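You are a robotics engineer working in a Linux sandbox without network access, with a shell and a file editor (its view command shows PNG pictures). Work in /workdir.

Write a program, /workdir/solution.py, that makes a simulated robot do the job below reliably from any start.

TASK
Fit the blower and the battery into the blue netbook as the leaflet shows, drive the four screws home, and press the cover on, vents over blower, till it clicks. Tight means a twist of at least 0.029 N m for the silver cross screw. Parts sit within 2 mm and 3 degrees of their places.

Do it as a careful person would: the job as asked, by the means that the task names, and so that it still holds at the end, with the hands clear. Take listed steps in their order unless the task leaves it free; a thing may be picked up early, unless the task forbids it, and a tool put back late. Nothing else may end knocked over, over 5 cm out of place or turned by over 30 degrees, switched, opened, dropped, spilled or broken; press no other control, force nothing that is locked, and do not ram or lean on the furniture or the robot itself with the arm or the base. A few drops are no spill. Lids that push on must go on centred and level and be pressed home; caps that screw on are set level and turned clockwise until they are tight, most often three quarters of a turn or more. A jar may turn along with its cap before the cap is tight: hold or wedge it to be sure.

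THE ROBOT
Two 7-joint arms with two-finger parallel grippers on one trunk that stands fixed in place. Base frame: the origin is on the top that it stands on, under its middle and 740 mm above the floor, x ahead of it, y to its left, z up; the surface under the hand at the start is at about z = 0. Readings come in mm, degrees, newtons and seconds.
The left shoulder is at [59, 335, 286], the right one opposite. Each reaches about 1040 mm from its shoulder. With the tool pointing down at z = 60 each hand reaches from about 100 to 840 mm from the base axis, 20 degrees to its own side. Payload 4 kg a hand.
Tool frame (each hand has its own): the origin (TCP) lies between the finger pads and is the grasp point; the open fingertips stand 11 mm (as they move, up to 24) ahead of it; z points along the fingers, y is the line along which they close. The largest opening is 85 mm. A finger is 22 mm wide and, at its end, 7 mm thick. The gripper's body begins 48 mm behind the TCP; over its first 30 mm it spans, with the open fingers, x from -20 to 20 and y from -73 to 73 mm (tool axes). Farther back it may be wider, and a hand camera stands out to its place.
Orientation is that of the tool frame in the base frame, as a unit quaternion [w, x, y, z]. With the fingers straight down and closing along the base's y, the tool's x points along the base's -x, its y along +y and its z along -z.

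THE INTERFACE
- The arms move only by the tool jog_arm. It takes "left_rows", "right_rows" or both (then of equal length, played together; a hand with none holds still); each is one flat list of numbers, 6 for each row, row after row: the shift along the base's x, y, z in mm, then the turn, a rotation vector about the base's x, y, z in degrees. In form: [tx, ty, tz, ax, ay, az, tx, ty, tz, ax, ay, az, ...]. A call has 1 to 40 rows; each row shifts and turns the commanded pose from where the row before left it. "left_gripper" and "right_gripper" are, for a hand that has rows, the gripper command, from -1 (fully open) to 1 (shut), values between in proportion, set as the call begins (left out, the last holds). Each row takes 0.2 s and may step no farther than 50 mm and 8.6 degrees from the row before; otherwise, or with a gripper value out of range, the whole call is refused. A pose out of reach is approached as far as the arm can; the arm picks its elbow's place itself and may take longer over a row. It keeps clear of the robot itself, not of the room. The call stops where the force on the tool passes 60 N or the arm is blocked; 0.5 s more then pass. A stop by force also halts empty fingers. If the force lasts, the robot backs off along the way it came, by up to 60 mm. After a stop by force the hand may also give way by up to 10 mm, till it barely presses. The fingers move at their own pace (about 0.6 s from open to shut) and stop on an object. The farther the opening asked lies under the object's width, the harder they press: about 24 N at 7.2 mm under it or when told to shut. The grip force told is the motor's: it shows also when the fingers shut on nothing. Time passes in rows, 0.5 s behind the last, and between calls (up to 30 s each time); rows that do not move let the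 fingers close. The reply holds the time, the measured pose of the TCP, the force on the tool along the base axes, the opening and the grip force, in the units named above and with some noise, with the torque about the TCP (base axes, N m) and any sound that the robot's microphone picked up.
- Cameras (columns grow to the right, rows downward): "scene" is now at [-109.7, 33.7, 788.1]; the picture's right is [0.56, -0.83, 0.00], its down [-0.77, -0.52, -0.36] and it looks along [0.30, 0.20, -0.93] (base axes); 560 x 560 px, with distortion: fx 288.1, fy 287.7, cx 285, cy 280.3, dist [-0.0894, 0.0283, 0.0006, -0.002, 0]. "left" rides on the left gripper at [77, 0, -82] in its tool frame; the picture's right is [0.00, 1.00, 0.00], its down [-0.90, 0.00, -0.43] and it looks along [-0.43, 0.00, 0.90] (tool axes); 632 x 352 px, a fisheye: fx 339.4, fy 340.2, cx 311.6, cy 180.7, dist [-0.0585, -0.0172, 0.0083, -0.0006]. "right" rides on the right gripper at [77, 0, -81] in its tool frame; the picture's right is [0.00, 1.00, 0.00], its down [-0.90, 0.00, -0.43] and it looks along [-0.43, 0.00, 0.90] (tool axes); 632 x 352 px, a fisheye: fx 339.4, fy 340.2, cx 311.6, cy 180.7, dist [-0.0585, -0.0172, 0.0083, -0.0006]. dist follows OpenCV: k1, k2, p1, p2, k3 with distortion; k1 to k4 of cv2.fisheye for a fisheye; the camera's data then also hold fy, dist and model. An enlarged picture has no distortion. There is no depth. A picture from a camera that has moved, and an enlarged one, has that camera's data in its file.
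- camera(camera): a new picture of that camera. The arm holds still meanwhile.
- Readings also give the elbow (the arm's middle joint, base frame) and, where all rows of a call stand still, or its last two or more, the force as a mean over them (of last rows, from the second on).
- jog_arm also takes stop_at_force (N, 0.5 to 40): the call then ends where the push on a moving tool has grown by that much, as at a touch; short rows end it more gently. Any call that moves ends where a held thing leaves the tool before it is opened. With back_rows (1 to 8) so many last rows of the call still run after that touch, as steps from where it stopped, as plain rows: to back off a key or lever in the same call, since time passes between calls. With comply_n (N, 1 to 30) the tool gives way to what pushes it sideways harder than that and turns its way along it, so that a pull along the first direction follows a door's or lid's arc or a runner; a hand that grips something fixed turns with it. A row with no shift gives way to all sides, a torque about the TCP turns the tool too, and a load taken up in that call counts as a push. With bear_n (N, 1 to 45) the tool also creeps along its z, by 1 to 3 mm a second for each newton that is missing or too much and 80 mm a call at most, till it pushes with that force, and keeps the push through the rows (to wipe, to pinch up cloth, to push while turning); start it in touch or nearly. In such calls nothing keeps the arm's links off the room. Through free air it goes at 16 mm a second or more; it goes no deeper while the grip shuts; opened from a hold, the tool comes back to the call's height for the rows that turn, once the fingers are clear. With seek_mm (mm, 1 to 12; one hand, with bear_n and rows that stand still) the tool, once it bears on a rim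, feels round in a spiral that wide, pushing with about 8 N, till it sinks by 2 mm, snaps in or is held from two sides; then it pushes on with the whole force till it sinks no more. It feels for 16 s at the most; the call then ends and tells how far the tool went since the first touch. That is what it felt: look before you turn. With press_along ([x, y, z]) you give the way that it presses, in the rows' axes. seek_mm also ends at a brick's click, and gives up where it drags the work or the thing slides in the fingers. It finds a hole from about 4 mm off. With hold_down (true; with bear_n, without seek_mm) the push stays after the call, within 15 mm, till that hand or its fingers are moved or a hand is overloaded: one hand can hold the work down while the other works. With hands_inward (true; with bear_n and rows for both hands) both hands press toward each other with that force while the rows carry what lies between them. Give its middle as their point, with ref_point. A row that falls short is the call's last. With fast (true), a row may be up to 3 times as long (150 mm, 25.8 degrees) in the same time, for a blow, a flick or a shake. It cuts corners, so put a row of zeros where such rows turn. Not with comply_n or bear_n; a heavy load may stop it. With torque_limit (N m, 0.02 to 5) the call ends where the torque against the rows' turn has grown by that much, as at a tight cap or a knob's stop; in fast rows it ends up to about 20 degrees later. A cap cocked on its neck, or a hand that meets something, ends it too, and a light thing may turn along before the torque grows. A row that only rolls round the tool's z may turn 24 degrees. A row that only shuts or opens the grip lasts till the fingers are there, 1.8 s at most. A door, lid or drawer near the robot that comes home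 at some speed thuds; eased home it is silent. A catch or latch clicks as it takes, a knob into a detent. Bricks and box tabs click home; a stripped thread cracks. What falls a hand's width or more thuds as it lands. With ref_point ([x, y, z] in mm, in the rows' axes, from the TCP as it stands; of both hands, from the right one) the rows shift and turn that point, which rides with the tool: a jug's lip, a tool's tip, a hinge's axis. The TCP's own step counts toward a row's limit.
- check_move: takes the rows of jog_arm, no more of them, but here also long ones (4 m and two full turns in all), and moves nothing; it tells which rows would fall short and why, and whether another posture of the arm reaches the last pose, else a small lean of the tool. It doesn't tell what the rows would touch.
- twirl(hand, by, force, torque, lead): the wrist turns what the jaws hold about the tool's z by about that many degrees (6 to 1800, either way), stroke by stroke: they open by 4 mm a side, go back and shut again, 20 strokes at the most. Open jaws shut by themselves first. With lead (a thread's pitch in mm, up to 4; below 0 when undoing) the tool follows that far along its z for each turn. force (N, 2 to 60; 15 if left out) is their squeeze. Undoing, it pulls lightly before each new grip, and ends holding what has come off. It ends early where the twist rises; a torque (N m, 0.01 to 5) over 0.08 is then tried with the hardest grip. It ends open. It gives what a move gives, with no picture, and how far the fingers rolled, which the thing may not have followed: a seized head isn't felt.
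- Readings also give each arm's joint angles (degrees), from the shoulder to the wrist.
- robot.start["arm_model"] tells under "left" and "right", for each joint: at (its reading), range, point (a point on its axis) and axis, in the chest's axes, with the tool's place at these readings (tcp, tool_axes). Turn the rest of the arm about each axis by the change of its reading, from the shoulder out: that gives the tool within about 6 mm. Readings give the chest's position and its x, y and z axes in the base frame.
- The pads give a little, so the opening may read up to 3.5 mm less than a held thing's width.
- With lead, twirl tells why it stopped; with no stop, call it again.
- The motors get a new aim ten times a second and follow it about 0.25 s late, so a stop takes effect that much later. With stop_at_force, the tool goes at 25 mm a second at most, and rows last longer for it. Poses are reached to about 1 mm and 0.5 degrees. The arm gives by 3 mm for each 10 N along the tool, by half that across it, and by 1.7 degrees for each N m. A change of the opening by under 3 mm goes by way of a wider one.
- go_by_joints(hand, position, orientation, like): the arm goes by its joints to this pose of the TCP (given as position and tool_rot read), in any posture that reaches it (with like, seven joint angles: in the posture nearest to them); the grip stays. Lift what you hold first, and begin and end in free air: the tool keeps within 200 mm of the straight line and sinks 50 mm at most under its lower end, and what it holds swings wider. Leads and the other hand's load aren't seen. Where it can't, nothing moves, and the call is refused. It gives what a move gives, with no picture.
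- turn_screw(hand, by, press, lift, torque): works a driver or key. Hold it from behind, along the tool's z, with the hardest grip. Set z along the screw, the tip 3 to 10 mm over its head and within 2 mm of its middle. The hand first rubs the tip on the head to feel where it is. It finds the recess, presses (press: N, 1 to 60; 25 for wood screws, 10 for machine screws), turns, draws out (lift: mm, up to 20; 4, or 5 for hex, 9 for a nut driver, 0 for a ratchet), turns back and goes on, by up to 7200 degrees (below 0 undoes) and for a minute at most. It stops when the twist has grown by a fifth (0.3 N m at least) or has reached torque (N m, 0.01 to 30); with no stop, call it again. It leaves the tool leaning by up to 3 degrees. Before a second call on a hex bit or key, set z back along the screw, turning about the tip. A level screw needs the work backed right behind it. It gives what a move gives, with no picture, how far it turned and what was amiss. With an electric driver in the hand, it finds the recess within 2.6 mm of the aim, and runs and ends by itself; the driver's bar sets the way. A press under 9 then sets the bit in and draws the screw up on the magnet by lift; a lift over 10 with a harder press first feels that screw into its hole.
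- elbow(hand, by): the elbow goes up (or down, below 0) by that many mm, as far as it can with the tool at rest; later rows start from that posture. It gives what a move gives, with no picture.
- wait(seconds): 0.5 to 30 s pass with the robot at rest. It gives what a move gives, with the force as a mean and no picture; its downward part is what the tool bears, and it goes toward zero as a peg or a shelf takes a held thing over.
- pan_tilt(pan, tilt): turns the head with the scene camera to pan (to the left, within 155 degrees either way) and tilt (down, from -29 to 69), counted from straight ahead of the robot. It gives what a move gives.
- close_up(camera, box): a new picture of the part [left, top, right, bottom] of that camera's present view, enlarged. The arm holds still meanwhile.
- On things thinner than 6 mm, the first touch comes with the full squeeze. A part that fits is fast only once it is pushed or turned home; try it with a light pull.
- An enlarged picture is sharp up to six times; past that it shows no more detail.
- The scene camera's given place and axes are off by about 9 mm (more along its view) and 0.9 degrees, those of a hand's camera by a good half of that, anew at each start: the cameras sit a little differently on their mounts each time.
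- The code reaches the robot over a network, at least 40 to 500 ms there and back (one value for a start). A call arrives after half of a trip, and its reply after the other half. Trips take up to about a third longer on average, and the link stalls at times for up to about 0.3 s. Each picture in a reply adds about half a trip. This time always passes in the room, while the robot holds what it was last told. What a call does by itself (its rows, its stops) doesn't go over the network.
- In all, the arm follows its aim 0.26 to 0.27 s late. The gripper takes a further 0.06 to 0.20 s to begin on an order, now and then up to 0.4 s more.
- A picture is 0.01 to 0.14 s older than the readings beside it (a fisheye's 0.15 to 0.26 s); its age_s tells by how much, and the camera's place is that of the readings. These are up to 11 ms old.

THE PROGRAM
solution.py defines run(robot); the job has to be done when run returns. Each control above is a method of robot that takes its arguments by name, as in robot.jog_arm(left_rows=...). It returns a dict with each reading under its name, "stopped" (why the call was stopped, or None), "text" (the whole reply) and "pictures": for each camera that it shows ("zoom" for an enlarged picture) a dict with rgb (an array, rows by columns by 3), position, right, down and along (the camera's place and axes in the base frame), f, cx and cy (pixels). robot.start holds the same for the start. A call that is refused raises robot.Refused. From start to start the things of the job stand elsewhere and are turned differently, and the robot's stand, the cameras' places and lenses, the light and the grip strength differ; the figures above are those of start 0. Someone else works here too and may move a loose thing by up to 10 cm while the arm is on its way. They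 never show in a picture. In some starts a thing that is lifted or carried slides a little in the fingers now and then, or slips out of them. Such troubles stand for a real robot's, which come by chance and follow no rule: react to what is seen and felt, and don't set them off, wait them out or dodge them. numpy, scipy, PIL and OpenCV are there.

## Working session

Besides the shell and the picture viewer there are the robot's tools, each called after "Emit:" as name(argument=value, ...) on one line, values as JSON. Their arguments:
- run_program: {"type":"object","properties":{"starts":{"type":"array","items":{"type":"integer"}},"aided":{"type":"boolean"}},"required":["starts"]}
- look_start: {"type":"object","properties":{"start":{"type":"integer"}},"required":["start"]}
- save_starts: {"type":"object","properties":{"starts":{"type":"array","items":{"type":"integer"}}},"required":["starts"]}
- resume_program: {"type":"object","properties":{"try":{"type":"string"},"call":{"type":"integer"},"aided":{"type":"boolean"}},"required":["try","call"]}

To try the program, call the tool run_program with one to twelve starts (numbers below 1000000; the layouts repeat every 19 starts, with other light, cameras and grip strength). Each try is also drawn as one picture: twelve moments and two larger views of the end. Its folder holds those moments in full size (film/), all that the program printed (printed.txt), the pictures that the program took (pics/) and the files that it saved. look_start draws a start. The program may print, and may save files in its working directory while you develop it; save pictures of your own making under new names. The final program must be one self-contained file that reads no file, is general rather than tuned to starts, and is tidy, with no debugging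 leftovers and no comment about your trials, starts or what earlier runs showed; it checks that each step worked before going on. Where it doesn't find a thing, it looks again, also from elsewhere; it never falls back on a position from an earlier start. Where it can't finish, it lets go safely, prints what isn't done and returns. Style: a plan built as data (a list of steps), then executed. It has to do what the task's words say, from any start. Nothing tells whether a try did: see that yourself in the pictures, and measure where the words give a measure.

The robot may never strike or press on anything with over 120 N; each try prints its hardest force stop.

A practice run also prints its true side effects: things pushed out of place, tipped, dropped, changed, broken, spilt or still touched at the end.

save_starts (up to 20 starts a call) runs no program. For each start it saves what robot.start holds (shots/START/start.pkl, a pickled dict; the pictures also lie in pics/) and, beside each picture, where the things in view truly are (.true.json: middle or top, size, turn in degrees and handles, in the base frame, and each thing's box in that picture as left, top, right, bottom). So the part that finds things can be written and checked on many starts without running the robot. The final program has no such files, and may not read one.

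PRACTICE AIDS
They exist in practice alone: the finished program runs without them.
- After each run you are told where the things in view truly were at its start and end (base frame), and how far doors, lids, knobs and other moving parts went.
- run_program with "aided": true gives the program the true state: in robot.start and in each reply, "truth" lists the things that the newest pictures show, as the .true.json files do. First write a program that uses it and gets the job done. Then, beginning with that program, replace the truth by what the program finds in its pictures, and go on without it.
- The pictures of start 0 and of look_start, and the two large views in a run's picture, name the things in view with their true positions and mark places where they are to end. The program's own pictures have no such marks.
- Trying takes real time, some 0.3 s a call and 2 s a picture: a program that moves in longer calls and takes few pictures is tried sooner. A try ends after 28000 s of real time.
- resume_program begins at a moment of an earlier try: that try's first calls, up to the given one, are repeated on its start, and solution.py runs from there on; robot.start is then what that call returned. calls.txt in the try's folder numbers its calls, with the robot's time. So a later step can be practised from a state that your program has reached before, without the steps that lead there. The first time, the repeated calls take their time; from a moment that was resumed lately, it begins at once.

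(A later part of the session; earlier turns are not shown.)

```bash
cd /workdir; cat src/i_handling.py
```

```text
# ---------------------------------------------------------------- picking up and putting down

# `after` is the shape in which the thing is put down, and the tool's pose in that.
Grasp = namedtuple("Grasp", "hand hold width posture after score")
Held = namedtuple("Held", "thing grip")
SPIRAL = [(0, 0)] + [(radius * np.cos(angle), radius * np.sin(angle)) for radius, count in ((1, 6), (2, 10))
                     for angle in np.arange(count) * 2 * np.pi / count]


class Handler(Bench):
    """Moves things about.

    `held` is the thing in the working hand with its pose in the tool's axes; `misses` are tool poses that got no grip.
    """

    def __init__(self, robot):
        super().__init__(robot)
        self.held, self.misses = None, []

    # -- choosing grips and places

    def near(self, thing, pose):
        """What the fingers' ends may come close to when they hold the thing at this pose."""
        known = [other.name for other in self.resting_things()]
        return ["table", thing.name] + [name for name, blocks in self.room.items() if any(
            block.distance(pose[:3, 3]) < (15 if name in known else 4) for block in blocks)]

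    def snags(self, thing, tools, opening):
        """A cost for each tool pose: for how deep the open fingers would be in what lies there, and for misses."""
        ends = np.vstack([corners(np.linspace(-11, 11, 9), np.outer((-1, 1), opening / 2 + np.array(outward)).ravel(),
                                  (fingertips(opening) - back,)) for outward, back in (((-2, 0, 2, 4, 6.5), 0), ((9, 12), 14))])
        points = np.array([apply(tool, ends) for tool in tools])
        depths = np.maximum(self.relief(points, [thing]) - points[..., 2], 0).max(1)
        missed = sum(np.abs((tools - miss) / (0.15, 0.15, 0.15, 3)).max((1, 2)) < 1 for miss in self.misses)
        return 3 * depths + 15 * missed - UNFIT * (depths > 2.5) * (thing in self.screws)

    def placing(self, hand, thing, shape, hold, width, goal, near=None):
        """The stance in which the hand has the thing at the goal. A round thing may be turned."""
        yaws = np.arange(-180, 180, 15) if shape.model.round else np.zeros(1)
        return hand.stance([goal @ flat(yaw=yaw) @ hold for yaw in yaws], width + 8, 0.03 * np.abs(yaws),
                           touching=self.near(thing, goal), rise=shape.rise, near=near)

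    def best_grasp(self, thing, goal, shifting=False, hands=None, were=None):
        """The best way to take the thing so that the same hand can put it at `goal` (if one is given), or None.

        `were` is a shape and a pose to suppose for it.
        """
        shape, pose = were or (thing.shape, thing.pose)
        best, most = None, UNFIT / 2
        for hand in sorted(hands or self.hands.values(), key=lambda hand: hand is not self.hand):
            for holds in shape.holds:
                cost = holds.cost + 6 * (hand is not self.hand) + 4 * (not hand.calibrated)
                if most > 28 - cost or not holds.serve(shifting):
                    continue
                tools, opening = pose @ np.array(holds.poses), holds.width + shape.room
                start = hand.stance(tools, opening, self.snags(thing, tools, opening),
                                    touching=self.near(thing, pose), rise=shape.rise)
                score, hold = start.score - cost, inverse(pose) @ start.pose
                after = holds.turned or (shape, hold)
                if score > most and goal is not None:
                    end = self.placing(hand, thing, *after, holds.width, goal, start.posture)
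                    score = min(score, end.score - cost - self.snags(thing, start.pose[None], opening)[0])
                if score > most:
                    best, most = Grasp(hand, hold, holds.width, start.posture, after, score), score
        return best

    def free_places(self, thing, turns=(0, 45, -45, 90, -90, 135, -135, 180)):
        """Places to put the thing down: the stand that it came from, then bare spots of the table nearby."""
        if thing.base and thing.home is not None:
            yield thing.home
        spots = corners(range(40, 480, 20), range(-400, 800, 20), (10,))
        gaps = [block.distance(spots) for name, blocks in self.room.items()
                if name not in ("table", thing.name) for block in blocks]
        gaps += [length(spots[:, :2] - hand.linkage.shoulder[:2]) - 180 for hand in self.hands.values()]
        lack = np.maximum(thing.model.radius + 30 - np.min(gaps, 0), 0)
        pose, tried = self.held_pose if self.held else thing.pose, []
        for spot in spots[np.argsort(20 * lack + length(spots - pose[:3, 3]))]:
            if len(tried) < 12 and all(length(spot - other) > 70 for other in tried):
                tried.append(spot)
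                for turn in (0,) if thing.shape is SCREW_STANDS else turns:
                    yield flat(*spot[:2], 0, yaw_of(pose) + turn)

    def free_place(self, thing, suits):
        for place in filter(suits, self.free_places(thing)):
            return place
        raise OutOfReach(f"there is no place to which the {thing.name} can be brought")

    # -- picking up

    def confirm(self, thing, earlier):
        """With the fingers just over the thing: is it still there? If so, measure it in both pictures."""
        if thing in self.screws:
            return screw_shows(self.hand.look(thing.middle, 12), thing.pose)
        target = self.foot if thing is self.driver else thing
        view = self.hand.look(target.middle, target.model.radius + 10)
        fit = fit_lying(target.model, [earlier, view], target.pose, 2)
        if measure(target.model, [view], fit.pose, 1, np.zeros(6)).score < 0.4:
            return False
        self.note(target, fit.pose)
        return True

    def lower_fingers(self, shape, target):
        """Lower the open fingers round a thing; round a fallen one till they meet what it lies on. False if they snag."""
        hand = self.hand
        hand.settle(flat(z=shape.rise) @ target, 1.2)
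        met = hand.touch(shape.rise - 5, 4, step=3)
        short = (hand.pose - target)[2, 3]
        if shape.fallen:
            hand.settle(flat(z=max(short, 2) + 2 * met) @ target, 0.8)
            hand.touch(14, 1.5, step=0.5)
        elif not met or short < 4:
            hand.settle(flat(z=met * max(short + 0.7, 0)) @ target, 0.8)
        return shape.fallen or not met or short < 4

    def regrip_flats(self):
        """While the fingers are on the edges of the driver's eight-sided handle, turn them toward its flats."""
        hand, way = self.hand, -np.sign(self.hand.posture[6]) * self.hand.linkage.signs[6]
        for _ in range(3):
            before = hand.opening
            if before < FLATS + 0.5:
                return
            hand.fingers(FLATS + DRIVER_STANDS.room)
            hand.settle(hand.pose @ flat(yaw=way * (22.5 - np.degrees(np.arccos(min(before / EDGES, 1))))))
            hand.fingers(0)
            way *= -1 if hand.opening > before + 0.3 else 1

    def comes_loose(self, thing):
        """A light pull tells a loose screw from something fixed."""
        return thing not in self.screws or not self.hand.jog([[0, 0, 1.5, 0, 0, 0]] * 3, stop_at_force=5)["stopped"]

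    def take(self, thing, grasp, view):
        """Grip the thing and lift it. False if that didn't work."""
        hand, shape = grasp.hand, thing.shape
        self.use(hand)
        hand.fingers(grasp.width + shape.room)
        hand.approach(Stance(thing.pose @ grasp.hold, grasp.posture, 0), shape.rise)
        if not (shape.fallen or self.confirm(thing, view)):
            return False
        target = thing.pose @ grasp.hold
        if self.lower_fingers(shape, target):
            hand.fingers(0)
            if shape is DRIVER_STANDS:
                self.regrip_flats()
            grip = inverse(grasp.after[1]) if shape.fallen else inverse(hand.pose) @ thing.pose
            if abs(hand.opening - grasp.width) < 3.4 and self.comes_loose(thing):
                self.lift_off(thing, grasp.after[0], grip)
                return True
            hand.fingers(grasp.width + shape.room)
        self.misses.append(target)
        hand.lift(shape.rise)
        return False

    def lift_off(self, thing, shape, grip):
        self.vacate(thing)
        if thing.home is None:
            thing.home = thing.pose
        thing.shape, thing.seat = shape, None
        self.driver_stowed &= thing is not self.driver
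        grip[1, 3] *= not thing.model.round
        self.hold(thing, grip)
        self.hand.lift(shape.rise)

    def screw_in_the_way(self, part, view, goal, shifting):
        """A screw that stands on the blower or the battery, or so near that the part can't be gripped."""
        if part not in (self.blower, self.battery):
            return None
        for base, reach in ((0, 20), (part.middle[2], 0)):
            for head in filter(is_screw, screw_heads([view], part.middle, part.model.radius + reach, base, 12)):
                pose = self.resting(view, head.pose, SCREW.level)
                if abs(pose[2, 3] - base) < 4 and self.may_be_screw(pose):
                    self.note_screw(SCREW_STANDS, pose)
        screw = min(self.screws, key=lambda screw: part.body.distance(screw.pose[:3, 3]), default=None)
        gap = part.body.distance(screw.pose[:3, 3]) if screw else np.inf
        on_top = gap < 2 and screw.pose[2, 3] > part.pose[2, 3] + 4
        return screw if on_top or gap < 40 and not self.best_grasp(part, goal, shifting) else None

    def sight(self, thing):
        if thing in self.screws:
            return self.locate_screw(thing)
        return self.check_foot() if thing.shape is DRIVER_STANDS else self.locate(thing)

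    def pick(self, thing, goal, shifting=False, hands=None):
        """Take the thing with a hand that can bring it to the goal. If none can, it is first put somewhere else."""
        for _ in range(5):
            shape, grasp = thing.shape, self.best_grasp(thing, goal, shifting, hands)
            chosen = grasp.hand if grasp else self.hand
            self.use(chosen)
            view = self.sight(thing)
            if thing.shape is not shape:
                raise Trouble(f"the {thing.name} doesn't rest as it seemed to")
            screw = self.screw_in_the_way(thing, view, goal, shifting)
            grasp = self.best_grasp(thing, goal, shifting, hands)
            if screw:
                self.move_aside(screw, self.hole(1, SCREW_SET))
            elif grasp is None and (shifting or shape is DRIVER_STANDS):
                raise OutOfReach(f"the {thing.name} is out of reach")
            elif grasp is None:
                self.move_aside(thing, goal)
            elif grasp.hand in (chosen, self.hand) and self.take(thing, grasp, view):
                return
        raise Trouble(f"the {thing.name} could not be gripped")

    # -- holding

    def hold(self, thing, grip):
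        self.held, self.hand.load = Held(thing, grip), thing.shape.balls(grip)

    @property
    def held_pose(self):
        return self.hand.pose @ self.held.grip

    def holds(self, thing):
        return self.held is not None and self.held.thing is thing

    def shift_held(self, shift):
        """The held thing has turned out to be this far from where it was thought to be."""
        self.hold(self.held.thing, inverse(self.hand.pose) @ flat(*shift) @ self.held_pose)

    def stance_for(self, goal):
        thing, grip = self.held
        return self.placing(self.hand, thing, thing.shape, inverse(grip), self.hand.opening, goal)

    def carry(self, goal):
        """Bring the held thing over the goal."""
        stance = self.stance_for(goal)
        if stance.posture is None:
            raise Trouble(f"the {self.held.thing.name} can't be brought to its place as it is held")
        self.hand.approach(stance, self.held.thing.shape.rise)

    def check_grip(self):
        """Measure how a flat part sits in the fingers. Gives the picture with the part marked as hidden."""
        hand, part = self.hand, self.held.thing
        view = hand.look(apply(hand.pose, (0, 0, 30)), 150, at_load=True)
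        pivot = hand.pose @ flat(z=fingertips(hand.opening) - 4)
        play = (3, 0.3, 1.5, 3 if part is self.cover else 0.7, 3, 0.7)
        fit = max((measure(part.model, [view], self.held_pose, reach, play, pivot) for reach in (2.5, 7)),
                  key=lambda fit: fit.score)
        if fit.score > 0.5:
            self.hold(part, inverse(hand.pose) @ fit.pose)
        view.hide(part.shape.blocks(self.held_pose)[0].corners())
        return view

    def check_driver(self, reach=8):
        """Measure how the driver has swung in the fingers. Gives the picture, or None if the driver doesn't show."""
        hand, pivot = self.hand, self.hand.pose @ flat(z=8)
        if tilt_of(self.held.grip @ DOWN) < 25:
            view = hand.look(apply(self.held_pose, (0, 0, 12)), 21 + reach, at_load=True)
            fit = measure(DRIVER, [view], self.held_pose, reach, (0, 0.3, 0, 0.3, 4, 0), pivot)
        else:
            view = hand.look(apply(self.held_pose, (0, 0, 30)), 50, at_load=True)
            starts = [pivot @ frame(turn=(0, swing, 0)) @ inverse(pivot) @ self.held_pose for swing in range(-16, 17, 4)]
            fit = max((measure(LYING_DRIVER, [view], start @ inverse(DRIVER_LAID), 4, (1, 0.5, 1, 0.5, 4, 0.5), pivot)
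                       for start in starts), key=lambda fit: fit.score)
            fit = fit._replace(pose=fit.pose @ DRIVER_LAID)
        if fit.score < 0.5:
            return None
        self.hold(self.driver, inverse(hand.pose) @ fit.pose)
        return view

    # -- putting down

    def hold_at(self, pose, within=0.6):
        """Move the held thing to a pose close by. A round thing stays turned as it is."""
        if self.held.thing.model.round:
            pose = pose @ flat(yaw=yaw_of(inverse(pose) @ self.held_pose))
        self.hand.settle(pose @ inverse(self.held.grip), within)

    def feel(self, goal, above, force, below=3):
        """Lower the held thing from `above` over the goal till it meets something. Gives the height that is left."""
        self.hold_at(flat(z=above) @ goal)
        self.hand.touch(above + below, force, step=0.6)
        return (self.held_pose - goal)[2, 3]

    def ease_in(self, goal, above, force, slack, step):
        """Lower the held thing into its seat, trying round about if it rides up. True once it is down."""
        for dx, dy in np.multiply(SPIRAL, step):
            left = self.feel(flat(dx, dy) @ goal, above, force)
            if left < slack:
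                return True
            self.hand.lift(2)
            above = left + 2
        return False

    def release(self):
        thing, pose = self.held.thing, self.held_pose
        self.held = None
        self.note(thing, pose)
        self.hand.fingers(self.hand.opening + 9)
        self.hand.lift(thing.shape.rise)

    def set_down(self, place):
        thing = self.held.thing
        self.carry(place)
        if thing.name in SEATS:
            self.check_grip()
        self.feel(place, 8, 1.5, below=8)
        self.release()
        self.note(thing, flat(*thing.pose[:2, 3], place[2, 3], yaw_of(thing.pose)))

    def move_aside(self, thing, goal):
        """Put the thing on a free place from which it can be brought to `goal`."""
        def suits(place):
            grasp = apart(place, thing.pose) > 25 and self.best_grasp(thing, place, shifting=True)
            return grasp and self.best_grasp(thing, goal, were=(grasp.after[0], place))

        if not self.best_grasp(thing, None, shifting=True):
            raise OutOfReach(f"the {thing.name} is out of reach")
        place = self.free_place(thing, suits)
        self.pick(thing, place, shifting=True)
        self.set_down(place)

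    def stow_driver(self):
        """Stand the held driver in its foot."""
        self.locate(self.foot)
        goal = flat(*self.foot.pose[:2, 3], DRIVER_REST)
        self.carry(goal)
        self.check_driver()
        if self.feel(goal, 42, 3) > 11:
            self.hand.jog([[0] * 6] * 5, bear_n=5, seek_mm=4, press_along=[0, 0, -1])
            self.shift_held((*(goal - self.held_pose)[:2, 3], 0))
            self.hand.lift(3)
            if not self.ease_in(goal, self.held_pose[2, 3] - DRIVER_REST, 3, 11, 1.2):
                raise Trouble("the screwdriver doesn't go into its foot")
        self.driver_yaw, self.driver_stowed = yaw_of(self.held_pose), True
        self.release()
        self.check_foot()

    def put_away(self):
        """Put down what is held: the driver into its foot, if it can, and anything else on a free place."""
        if self.held.thing.shape is DRIVER_STANDS:
            self.stow_driver()
        else:
            self.set_down(self.free_place(self.held.thing, lambda place: self.stance_for(place).score > 0))

    def note_slip(self):
        """The held thing has left the fingers, about where they are now."""
        thing, pose = self.held.thing, self.held_pose
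        self.held = None
        if thing in self.screws:
            self.forget(thing)
            self.suspect(pose)
        elif thing.shape is DRIVER_STANDS and apart(pose, self.foot.pose) < 6 and pose[2, 3] < 36:
            self.driver_stowed = True
            self.note(self.foot, self.foot.pose)
        elif thing is self.driver:
            self.lose_driver(pose)
        else:
            self.note(thing, flat(*pose[:2, 3], self.relief(pose[:3, 3]), yaw_of(pose)))
```

```bash
cd /workdir; cat src/f_motion.py src/g_things.py
```

```text
# ---------------------------------------------------------------- cameras and hands

class Stuck(Trouble):
    """The robot has refused a call."""


class OutOfReach(Trouble):
    """No posture of the arm does what is asked."""


class Link:
    """The robot with its newest readings."""

    def __init__(self, robot):
        self.robot, self.now, self.heard = robot, robot.start, ""

    def call(self, control, **arguments):
        plain = {name: value.ravel().tolist() if isinstance(value, (np.ndarray, np.generic)) and np.ndim(value)
                 else value for name, value in arguments.items()}
        try:
            reply = getattr(self.robot, control)(**plain)
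        except self.robot.Refused as refusal:
            raise Stuck(f"{control} was refused: {refusal}") from None
        if "left_position" in reply:
            self.now = reply
        self.heard += " ".join(line for line in reply["text"].splitlines() if "heard" in line)
        return reply


class Camera:
    """Takes enlarged pictures of chosen places and marks where the robot hides the view."""

    def __init__(self, link, name, hands):
        self.link, self.name, self.hands = link, name, hands
        self.lens, self.mount = link.robot.start["pictures"][name], np.zeros(6)
        self.carrier, self.aim = None, np.eye(4)

    def look(self, point, radius, at_load=False):
        """A picture of everything within `radius` of the point, or None if the camera doesn't face it."""
        lens, (rows, columns) = self.lens, self.lens["rgb"].shape[:2]
        x, y, z = apply(inverse(self.carrier @ frame(self.mount[:3], self.mount[3:]) @ self.aim), point)
        bearing, width = np.arctan2(np.hypot(x, y), z), np.arctan2(radius, length(np.array([x, y, z])))
        angles = np.clip([bearing, bearing + width, bearing - width], -1.2, 1.2)
        spread = angles if lens["model"] == "fisheye" else np.tan(np.clip(angles, -1, 1))
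        spread = lens["f"] * spread * (1 + lens["dist"][0] * spread ** 2 + lens["dist"][1] * spread ** 4)
        column, row = np.array([lens["cx"], lens["cy"]]) + spread[0] * unit(np.array([x, y]))
        wide = max((spread[1] - spread[2]) / 2, columns / 12)
        if not (-wide / 2 < column < columns + wide / 2 and -wide / 2 < row < rows + wide / 2):
            return None
        wide = min(wide, columns / 2 - 2)
        column, row = np.clip(column, wide, columns - 1 - wide), np.clip(row, 10, rows - 11)
        high = min(wide, row, rows - 1 - row)
        reply = self.link.call("close_up", camera=self.name,
                               box=np.round([column - wide, row - high, column + wide, row + high]).astype(int))
        view = View(reply["pictures"]["zoom"], self.carrier, self.mount)
        self.mark_robot(view, at_load)
        return view

    def mark_robot(self, view, at_load):
        directions = unit(corners(*[(-1, 0, 1)] * 3)) * 1.12
        for block in TRUNK[:5]:
            view.hide(block.corners())
        for low, high in itertools.pairwise(np.linspace(-1, 1, 9) * TRUNK[5].half[2]):
            view.hide(apply(TRUNK[5].pose, corners((-22, 22), (-22, 22), (low, high))))
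        for hand in self.hands.values():
            for centre, radius in zip(*hand.body(with_hand=hand.side != self.name)):
                view.hide(centre + (radius + 4) * directions)
            if hand.side == self.name:
                for block in hand_outline(hand.opening):
                    view.hide(apply(hand.pose, block))
            if len(hand.load) and not at_load:
                view.hide(apply(hand.pose, np.vstack([ball[:3] + 1.4 * ball[3] * directions for ball in hand.load])))


class Head(Camera):
    def face(self, pan, tilt):
        self.link.call("pan_tilt", pan=pan, tilt=tilt)
        picture = self.link.call("camera", camera="scene")["pictures"]["scene"]
        self.carrier = frame(picture["position"])
        self.carrier[:3, :3] = axes_of(picture)


Stance = namedtuple("Stance", "pose posture score")
SWIVELS = (0, -25, 25, -50, 50)
UNFIT, NO_LOAD = -1000.0, np.zeros((0, 4))
DETOURS = np.array([[15, 0, 0, 0, 0, 0, 0], [0, 10, 0, -20, 0, 10, 0], [0, 0, 20, 0, 0, 0, 0], [0, 0, 0, 0, 0, 0, 50]])


class Hand(Camera):
    """An arm, its gripper and its camera. `room` maps names to the boxes that it must keep clear of."""

    def __init__(self, link, side, hands, room):
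        super().__init__(link, side, hands)
        self.side, self.room, self.calibrated = side, room, False
        self.linkage = Linkage(link.now["arm_model"][side], np.array(link.now["chest position"]))
        self.eye = frame(apply(inverse(self.pose), self.lens["position"]))
        self.aim[:3, :3] = self.pose[:3, :3].T @ axes_of(self.lens)
        self.load, self.still, self.trail = NO_LOAD, False, []

    def reading(self, name):
        return np.array(self.link.now[f"{self.side}_{name}"], float)

    @property
    def pose(self):
        pose = frame(self.reading("position"))
        pose[:3, :3] = Rotation.from_quat(np.roll(self.reading("tool_rot"), -1)).as_matrix()
        return pose

    @property
    def posture(self):
        return self.reading("joint angles")

    @property
    def opening(self):
        return float(self.reading("opening"))

    def look(self, point, radius, at_load=False):
        if not self.still:
            self.link.call("wait", seconds=0.5)
        self.carrier, self.still = self.pose @ self.eye, True
        return super().look(point, radius, at_load)

    def body(self, with_hand=True, parked=False):
        (centres,), radii = self.linkage.balls([*PARKED, 0] if parked else self.posture, hand_balls(self.opening))
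        post, post_radii = self.linkage.post()
        count = len(radii) if with_hand else 10
        return np.vstack([post, centres[:count]]), np.r_[post_radii, radii[:count]]

    # -- planning

    def clearance(self, postures, opening, load=NO_LOAD, touching=(), alone=False):
        """The least gap to anything in each posture.

        The fingers' ends and the load may meet `touching`. If `alone`, the other arm counts as parked.
        """
        own = hand_balls(opening)
        centres, radii = self.linkage.balls(postures, np.vstack([own, load]))
        rest = np.r_[:10, 10 + FINGER_BALLS:10 + len(own)]
        gaps = [ball_gaps(centres[:, 7:], radii[7:], *self.linkage.post()),
                ball_gaps(centres[:, 10:], radii[10:], centres[:, None, :3], radii[:3])]
        gaps += [ball_gaps(centres, radii, *hand.body(parked=alone)) - 20
                 for hand in self.hands.values() if hand is not self]
        for name, blocks in self.room.items():
            tested = rest if name in touching else slice(None)
            gaps += [(block.distance(centres[:, tested]) - radii[tested]).min(1) for block in blocks]
        return np.min(gaps, 0)

    def stances(self, poses, opening, load=NO_LOAD, touching=(), rise=0.0, stroke=0, spindle=DOWN, near=None):
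        """For each pose, the best posture and how good it is, there and `rise` higher.

        The tool must be able to turn clockwise by `stroke` about `spindle`, which is a pose in its own axes.
        The elbow swings to either side in such strokes.
        """
        poses = np.reshape(poses, (-1, 4, 4))
        best = [Stance(pose, None, UNFIT) for pose in poses]
        trials = [(lift, 0, 0) for lift in {0.0, rise}]
        trials += [(0, roll, swing) for roll in np.linspace(0, stroke, 5) for swing in (0, 40, -40) if stroke]
        for swivel in SWIVELS[:1] if stroke else SWIVELS:
            postures, spare = self.linkage.solve(poses, swivel)
            alive = np.flatnonzero([room > 2 and stance.score < 30 for room, stance in zip(spare, best)])
            gap = np.full(len(poses), 25.0)
            for lift, roll, swing in trials:
                if len(alive):
                    turned = flat(z=lift) @ poses[alive] @ spindle @ flat(yaw=-roll) @ inverse(spindle)
                    tried, room = self.linkage.solve(turned, swivel + swing)
                    if not swing:
                        wrapped = np.abs(postures[alive, 6] + roll * self.linkage.signs[6] - tried[:, 6]) > 120
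                        spare[alive] = np.minimum(spare[alive], room - 4 * bool(stroke) - 99 * wrapped)
                    gap[alive] = np.minimum(gap[alive], self.clearance(tried, opening, load, touching, True))
                    alive = alive[(spare[alive] > 2) & (gap[alive] > -3)]
            way = np.abs(postures - (self.posture if near is None else near)).max(1)
            scores = gap + 2 * np.minimum(gap - 6, 0) + np.minimum(spare, 12) - 0.08 * abs(swivel) - 0.02 * way
            for i in alive:
                if scores[i] > best[i].score:
                    best[i] = Stance(poses[i], postures[i], scores[i])
        return best

    def stance(self, poses, opening, costs=0.0, **demands):
        """The best of these poses after their costs."""
        options = self.stances(poses, opening, **demands)
        scores = np.array([option.score for option in options]) - costs
        return options[scores.argmax()]._replace(score=scores.max())

    def route(self, start, goal):
        """Postures that lead from `start` to `goal` clear of everything, as low as that can be done, or None."""
        rng = np.random.default_rng(0)
        ends = self.linkage.forward([start, goal])[2][:, :3, 3]
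        end_gaps = self.clearance([start, goal], self.opening, self.load)

        def margin(path):
            """By how much the path keeps the gap that is wanted: 20 mm, less near an end that has less."""
            steps = np.vstack([np.linspace(a, b, int(np.abs(b - a).max() / 1.5) + 2) for a, b in itertools.pairwise(path)])
            ways = length(self.linkage.forward(steps)[2][:, None, :3, 3] - ends)
            wanted = np.minimum((end_gaps - 2 + 0.15 * ways).min(1), 20)
            gaps = self.clearance(steps, self.opening, self.load)
            return (gaps - wanted).min(), (gaps - np.minimum(wanted, 4)).min()

        def paths():
            """Ways over the top at rising heights, with detours once the straight ones are 100 mm higher."""
            heights = (0, 25, 50, 85, 130, 180, 250, 350, 450)
            tops = {height: [self.linkage.raised(end, ends[:, 2].min() + height) for end in (start, goal)] for height in heights}
            tries = [(height + 100 * (count > 0) + 6 * count, height, count) for height in heights for count in range(25)]
            for _, height, count in sorted(tries):
                up, down = tops[height]
                yield [start, up, *[(up + down) / 2 + rng.normal(size=4) @ DETOURS] * (count > 0), down, goal]

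        best, most = None, -np.inf
        for path in filter(self.linkage.allows, paths()):
            spare, safety = margin(path)
            if spare >= 0:
                return path
            if spare > most and safety > -4:
                best, most = path, spare
        return best

    # -- moving

    def command(self, control, **arguments):
        self.still = False
        reply = self.link.call(control, **arguments)
        if len(self.load) and ("left the tool" in reply["text"] or self.opening < 2.5):
            self.load = NO_LOAD
            raise Trouble("the held thing slipped out of the fingers")
        return reply

    def hop(self, pose, posture, halvings=4):
        """Go by the joints. If the robot sees no way, go in two halves, or a short way along a straight line."""
        quaternion = np.roll(Rotation.from_matrix(pose[:3, :3]).as_quat(), 1)
        try:
            reply = self.command("go_by_joints", hand=self.side, position=pose[:3, 3], orientation=quaternion,
                                 like=np.array(posture, float))
        except Stuck:
            if np.abs(posture - self.posture).max() < 15 and length((pose - self.pose)[:3, 3]) < 70:
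                return self.glide(pose)
            if not halvings:
                raise
            half = (posture + self.posture) / 2
            self.hop(self.linkage.forward(half)[2][0], half, halvings - 1)
            return self.hop(pose, posture, halvings - 1)
        if reply["stopped"] and length(self.pose[:3, 3] - pose[:3, 3]) > 3:
            raise Trouble(f"the {self.side} arm was stopped: {reply['stopped']}")

    def glide(self, pose):
        way = np.r_[(pose - self.pose)[:3, 3], turn_of(pose @ inverse(self.pose))]
        count = min(40, int(max(length(way[:3]) / 8, length(way[3:]) / 4)) + 1)
        self.jog([way / count] * count)
        if length(self.pose[:3, 3] - pose[:3, 3]) > 6:
            raise Trouble(f"the {self.side} arm can't get to {np.round(pose[:3, 3])}")

    def follow(self, path):
        for a, b in itertools.pairwise(path):
            if np.abs(b - a).max() > 0.01:
                for posture in np.linspace(a, b, int(np.abs(b - a)[:6].max() / 45) + 2)[1:]:
                    yield posture

    def travel(self, stance):
        """Go to the stance. If there is no way from here, go back the way the arm came, and on from there."""
        for back in range(len(self.trail) + 1):
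            retreat = [self.posture, *self.trail[::-1][:back]]
            path = self.route(retreat[-1], stance.posture)
            if path:
                break
        else:
            raise Trouble(f"the {self.side} arm has no free way")
        self.trail = (self.trail[:len(self.trail) - back] + path)[-10:]
        *between, last = [*self.follow(retreat + path)] or [stance.posture]
        for posture in between:
            self.hop(self.linkage.forward(posture)[2][0], posture)
        self.hop(stance.pose, last)

    def nudge(self, pose):
        """A short and straight move that leaves the elbow where it is."""
        (posture,), _ = self.linkage.solve(pose, self.posture[2])
        self.hop(pose, posture)

    def approach(self, stance, rise):
        """Go to the place `rise` above the stance."""
        above = flat(z=rise) @ stance.pose
        self.travel(Stance(above, self.linkage.solve(above, stance.posture[2])[0][0], stance.score))

    def settle(self, pose, within=0.6):
        """Move to a pose close by, and aim off by a part of what is missed till it is reached."""
        aim = pose
        for tries in range(3):
            miss = (pose - self.pose)[:3, 3]
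            if length(miss * (1, 1, 0.6)) < within and length(turn_of(inverse(pose) @ self.pose)) < within:
                return
            aim = flat(*np.clip(miss, -1, 1) / 2) @ aim if tries else pose
            self.nudge(aim)

    def jog(self, rows, **options):
        return self.command("jog_arm", **{self.side + "_rows": np.array(rows, float)}, **options)

    def roll(self, angle, pose, first=(), **options):
        """After the `first` rows, turn the tool about the z axis of `pose`, which rides with it."""
        count = int(np.ceil(abs(angle) / 8.5))
        return self.jog([*first] + [[0, 0, 0, *(angle / count * pose[:3, 2])]] * count,
                        ref_point=(pose - self.pose)[:3, 3], **options)

    def lift(self, height):
        self.nudge(flat(z=height) @ self.pose)

    def touch(self, depth, force, step=1.0):
        """Go down by `depth` at most, till something is met. True if it was."""
        count = min(40, int(np.ceil(depth / step)))
        return bool(self.jog([[0, 0, -depth / count, 0, 0, 0]] * count, stop_at_force=force)["stopped"])

    def fingers(self, opening):
        if opening > 0:
            self.load = NO_LOAD
        self.jog([0] * 6, **{self.side + "_gripper": float(np.clip(1 - opening / 42.6, -1, 1))})

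    def face(self, point, distance, slant=0, yaws=range(0, 360, 15), roll=None):
        """Bring the camera `distance` from the point, `slant` degrees from straight above it, with a free view.

        `roll` is an angle wished for the last joint.
        """
        poses, costs = [], []
        for farther, ahead, off, yaw in itertools.product((0, 50, 120), (10, 25)[:2 - bool(len(self.load))],
                                                          (0, -10, 12, 25), yaws):
            pose = flat(*point, yaw) @ DOWN @ frame(turn=(0, -slant - off, 0)) @ flat(z=-distance - farther)
            poses.append(pose @ frame(turn=(0, ahead, 0)) @ inverse(self.eye))
            costs.append(0.1 * farther + 0.8 * abs(off))
        poses, costs = np.array(poses), np.array(costs)
        rays = np.linspace(point, (poses @ self.eye)[:, :3, 3], 16)[2:]
        blocks = [block for blocks in self.room.values() for block in blocks if block.distance(point) > 4]
        blocked = np.min([block.distance(rays) for block in blocks], (0, 1)) < 5
        costs += 25 * blocked
        if roll is not None:
            costs += 0.25 * np.abs(self.linkage.solve(poses, 0)[0][:, 6] - roll)
        for most in (5, 15, np.inf):
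            tried = np.flatnonzero(costs <= costs.min() + most)
            stance = self.stance(poses[tried], self.opening, costs[tried], load=self.load)
            if stance.score > 28 - costs.min() - most:
                break
        if stance.posture is None:
            raise OutOfReach(f"the {self.side} hand can't get a view of {np.round(point[:2])}")
        self.travel(stance)

    @property
    def parked(self):
        return np.abs(self.posture[:6] - PARKED).max() < 12

    def park(self):
        if not self.parked:
            posture = np.r_[PARKED, self.posture[6]]
            self.travel(Stance(self.linkage.forward(posture)[2][0], posture, 0))



# ---------------------------------------------------------------- the things of the job, and how they are held

SEATS = {"blower": flat(-85, 43.7, 10), "battery": flat(0, -50, 10), "cover": flat(0, 0, 19)}
MAT_SPANS = (-165, 165), (-115, 115), (-1, 2)
FLOOR, TAB_TOP = 10.0, 18.2
SCREW_SET, HEAD_SET, HEAD_HOME, RECESS = 15.0, 27.0, 22.0, 3.0
FLATS, EDGES, DRIVER_REST = 21.2, 22.85, 6.0

# Where the upright screw and screwdriver are in the axes of the lying ones.
SCREW_LAID, DRIVER_LAID = frame((-5.8, 0, 1.55), (0, 75, 0)), frame((-64, 0, 10.6), (0, 90, 0))


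def hold(point, yaw, lean, width, by_corner=False):
    """The tool's pose in a thing's axes: fingertips no lower than `point`, leaning about the closing line."""
    along = np.clip(lean, -9.5, 9.5) * by_corner
    lift = (11 - abs(along)) * np.sin(np.radians(abs(lean)))
    return flat(*point, yaw) @ DOWN @ frame((0, 0, -lift), (0, lean, 0)) @ frame((along, 0, -fingertips(width)))


class Holds(namedtuple("Holds", "cost width poses spare turned", defaults=(False, None))):
    """Tool poses that grip a thing across the same width and come to the same.

    `spare` ones only serve to shift it. `turned` is the shape in which it is then put down, and the tool's pose in that.
    """

    def serve(self, shifting):
        return self.spare or not self.turned if shifting else not self.spare


def holds_from_above(point, yaw, width, leans, most=-1, by_corner=False, cost=0):
    """Holds from both sides and at several leans. Those that lean more than `most` are spare."""
    return [Holds(cost + 0.4 * abs(lean), width, [hold(point, yaw + way, lean, width, by_corner)], abs(lean) > most)
            for lean in leans for way in (0, 180)]


def holds_all_round(height, lean, width, aside=0.0):
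    return [hold((0, 0, height), yaw, lean, width, True) @ flat(aside) for yaw in range(0, 360, 15)]


def righting_hold(cost, width, pose, upright, laid):
    """A slanting hold on a lying thing, with which it can be stood up."""
    return Holds(cost, width, [pose], turned=(upright, inverse(laid) @ pose))


class Shape:
    """A way in which a thing rests. `bodies` are the spans of boxes that fill it.

    To take it, the fingers open `room` wider than it and lift it by `rise`.
    """

    def __init__(self, model, bodies, holds=(), room=14.0, rise=30.0, fallen=False):
        self.model, self.bodies, self.holds = model, bodies, sorted(holds, key=lambda holds: holds.cost)
        self.room, self.rise, self.fallen = room, rise, fallen

    def blocks(self, pose):
        return [box(pose, *spans) for spans in self.bodies]

    def balls(self, pose):
        """Balls that fill the shape at this pose."""
        balls = []
        for block in self.blocks(pose):
            radius = block.half.min()
            stations = [np.linspace(radius - half, half - radius, int((half - radius) / 11) + 2 - (half == radius))
                        for half in block.half]
            balls += [(*centre, radius) for centre in apply(block.pose, corners(*stations))]
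        return np.array(balls)


SCREW_STANDS = Shape(
    SCREW, [((-3.5, 3.5), (-3.5, 3.5), (0, 12))],
    [Holds(0.4 * abs(lean), 7, holds_all_round(6, lean, 7)) for lean in range(-30, 31, 10)], room=8, rise=25)

SCREW_LIES = Shape(
    LYING_SCREW, [((-6, 7), (-3.5, 3.5), (0, 7))],
    [*[righting_hold(abs(lean - 55), 7, hold((2.3 + 0.35 * (55 - lean), 0, 0.3), 0, lean, 7, True), SCREW_STANDS, SCREW_LAID)
       for lean in (55, 52, 58, 49)],
     *holds_from_above((3, 0, 0.3), 0, 7, (0, -25, 25, -45, 45), by_corner=True),
     *holds_from_above((0.5, 0, 0.3), 90, 12.4, (0, -25, 25, -45, 45), by_corner=True, cost=5),
     *[holds for way in (-1, 1) for holds in
       holds_from_above((3 + 8.5 * way, 0, 0.3), 0, 7, (0,), cost=3)
       + holds_from_above((1.5, 0, 0.3), 25 * way, 7, (0,), cost=4)
       + holds_from_above((0.5, 8.5 * way, 0.3), 90, 12.4, (0,), cost=8)]], room=8, rise=25, fallen=True)

SCREW_ON_ITS_HEAD = Shape(
    SCREW, SCREW_STANDS.bodies,
    [Holds(2 * height, width, holds_all_round(height, 0, width, 7.5), True, (SCREW_LIES, hold((3, 0, 0.3), 180, 55, 7, True)))
     for height, width in ((0.6, 7), (6.5, 5))], room=8, rise=25, fallen=True)

DRIVER_HOLD = hold((0, 0, 81.6), 0, 0, 21)
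DRIVER_STANDS = Shape(
    DRIVER, [((-8, 8), (-8, 8), (34, 128)), ((-3, 3), (-3, 3), (0, 34))],
    [Holds(0, FLATS, holds_all_round(81.6, 0, 21))], rise=58)

DRIVER_LIES = Shape(
    LYING_DRIVER, [((-31, 67), (-10, 10), (0, 20)), ((-64, -31), (-3, 3), (7, 13))],
    [*[righting_hold(0.3 * abs(lean - 48), FLATS, hold((16, 0, 1), 0, lean, FLATS), DRIVER_STANDS, DRIVER_LAID)
       for lean in (58, 48, 38, 25, 12, 0)],
     *holds_from_above((16, 0, 1), 0, FLATS, range(-30, 31, 15))], rise=58, fallen=True)


class Thing:
    """A thing on the table. `base` is the height that it is first looked for at, `home` where it was first taken from."""

    def __init__(self, name, shape, base=0.0):
        self.name, self.shape, self.base = name, shape, base
        self.pose = self.seat = self.home = None

    @property
    def model(self):
        return self.shape.model

    @property
    def middle(self):
        return apply(self.pose, (0, 0, self.model.level))

    @property
    def body(self):
        return self.shape.blocks(self.pose)[0]


def things_of_the_job():
    leans = range(-40, 41, 10)
    return [
        Thing("netbook", Shape(NETBOOK, [((-141, 141), (-96, 96), (0, 27))])),
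        Thing("blower", Shape(BLOWER, [((-36, 36), (-28, 28), (0, 9))],
                              holds_from_above((0, 19, 2.5), 90, 49, range(-40, 41, 8), 16)
                              + holds_from_above((0, 0.2, 2.5), 0, 55.5, range(-16, 17, 8)))),
        Thing("battery", Shape(BATTERY, [((-114, 114), (-26, 40), (0, 10))],
                               holds_from_above((0, 0, 1), 0, 52, leans, 20)
                               + [holds for u in (-28, 28) for holds in holds_from_above((u, 0, 1), 0, 52, (0, -20, 20), cost=8)]), 12),
        Thing("cover", Shape(COVER, [((-140, 140), (-95, 95), (0, 14))],
                             [holds for v in STRIPS for holds in holds_from_above((0, v, 6.8), 0, 10, leans, 20)]), 16),
        Thing("screwdriver's foot", Shape(FOOT, [((-30, 30), (-30, 30), (0, 6)), ((-11, 11), (-11, 11), (0, 39))])),
        Thing("screwdriver", DRIVER_STANDS)]
```

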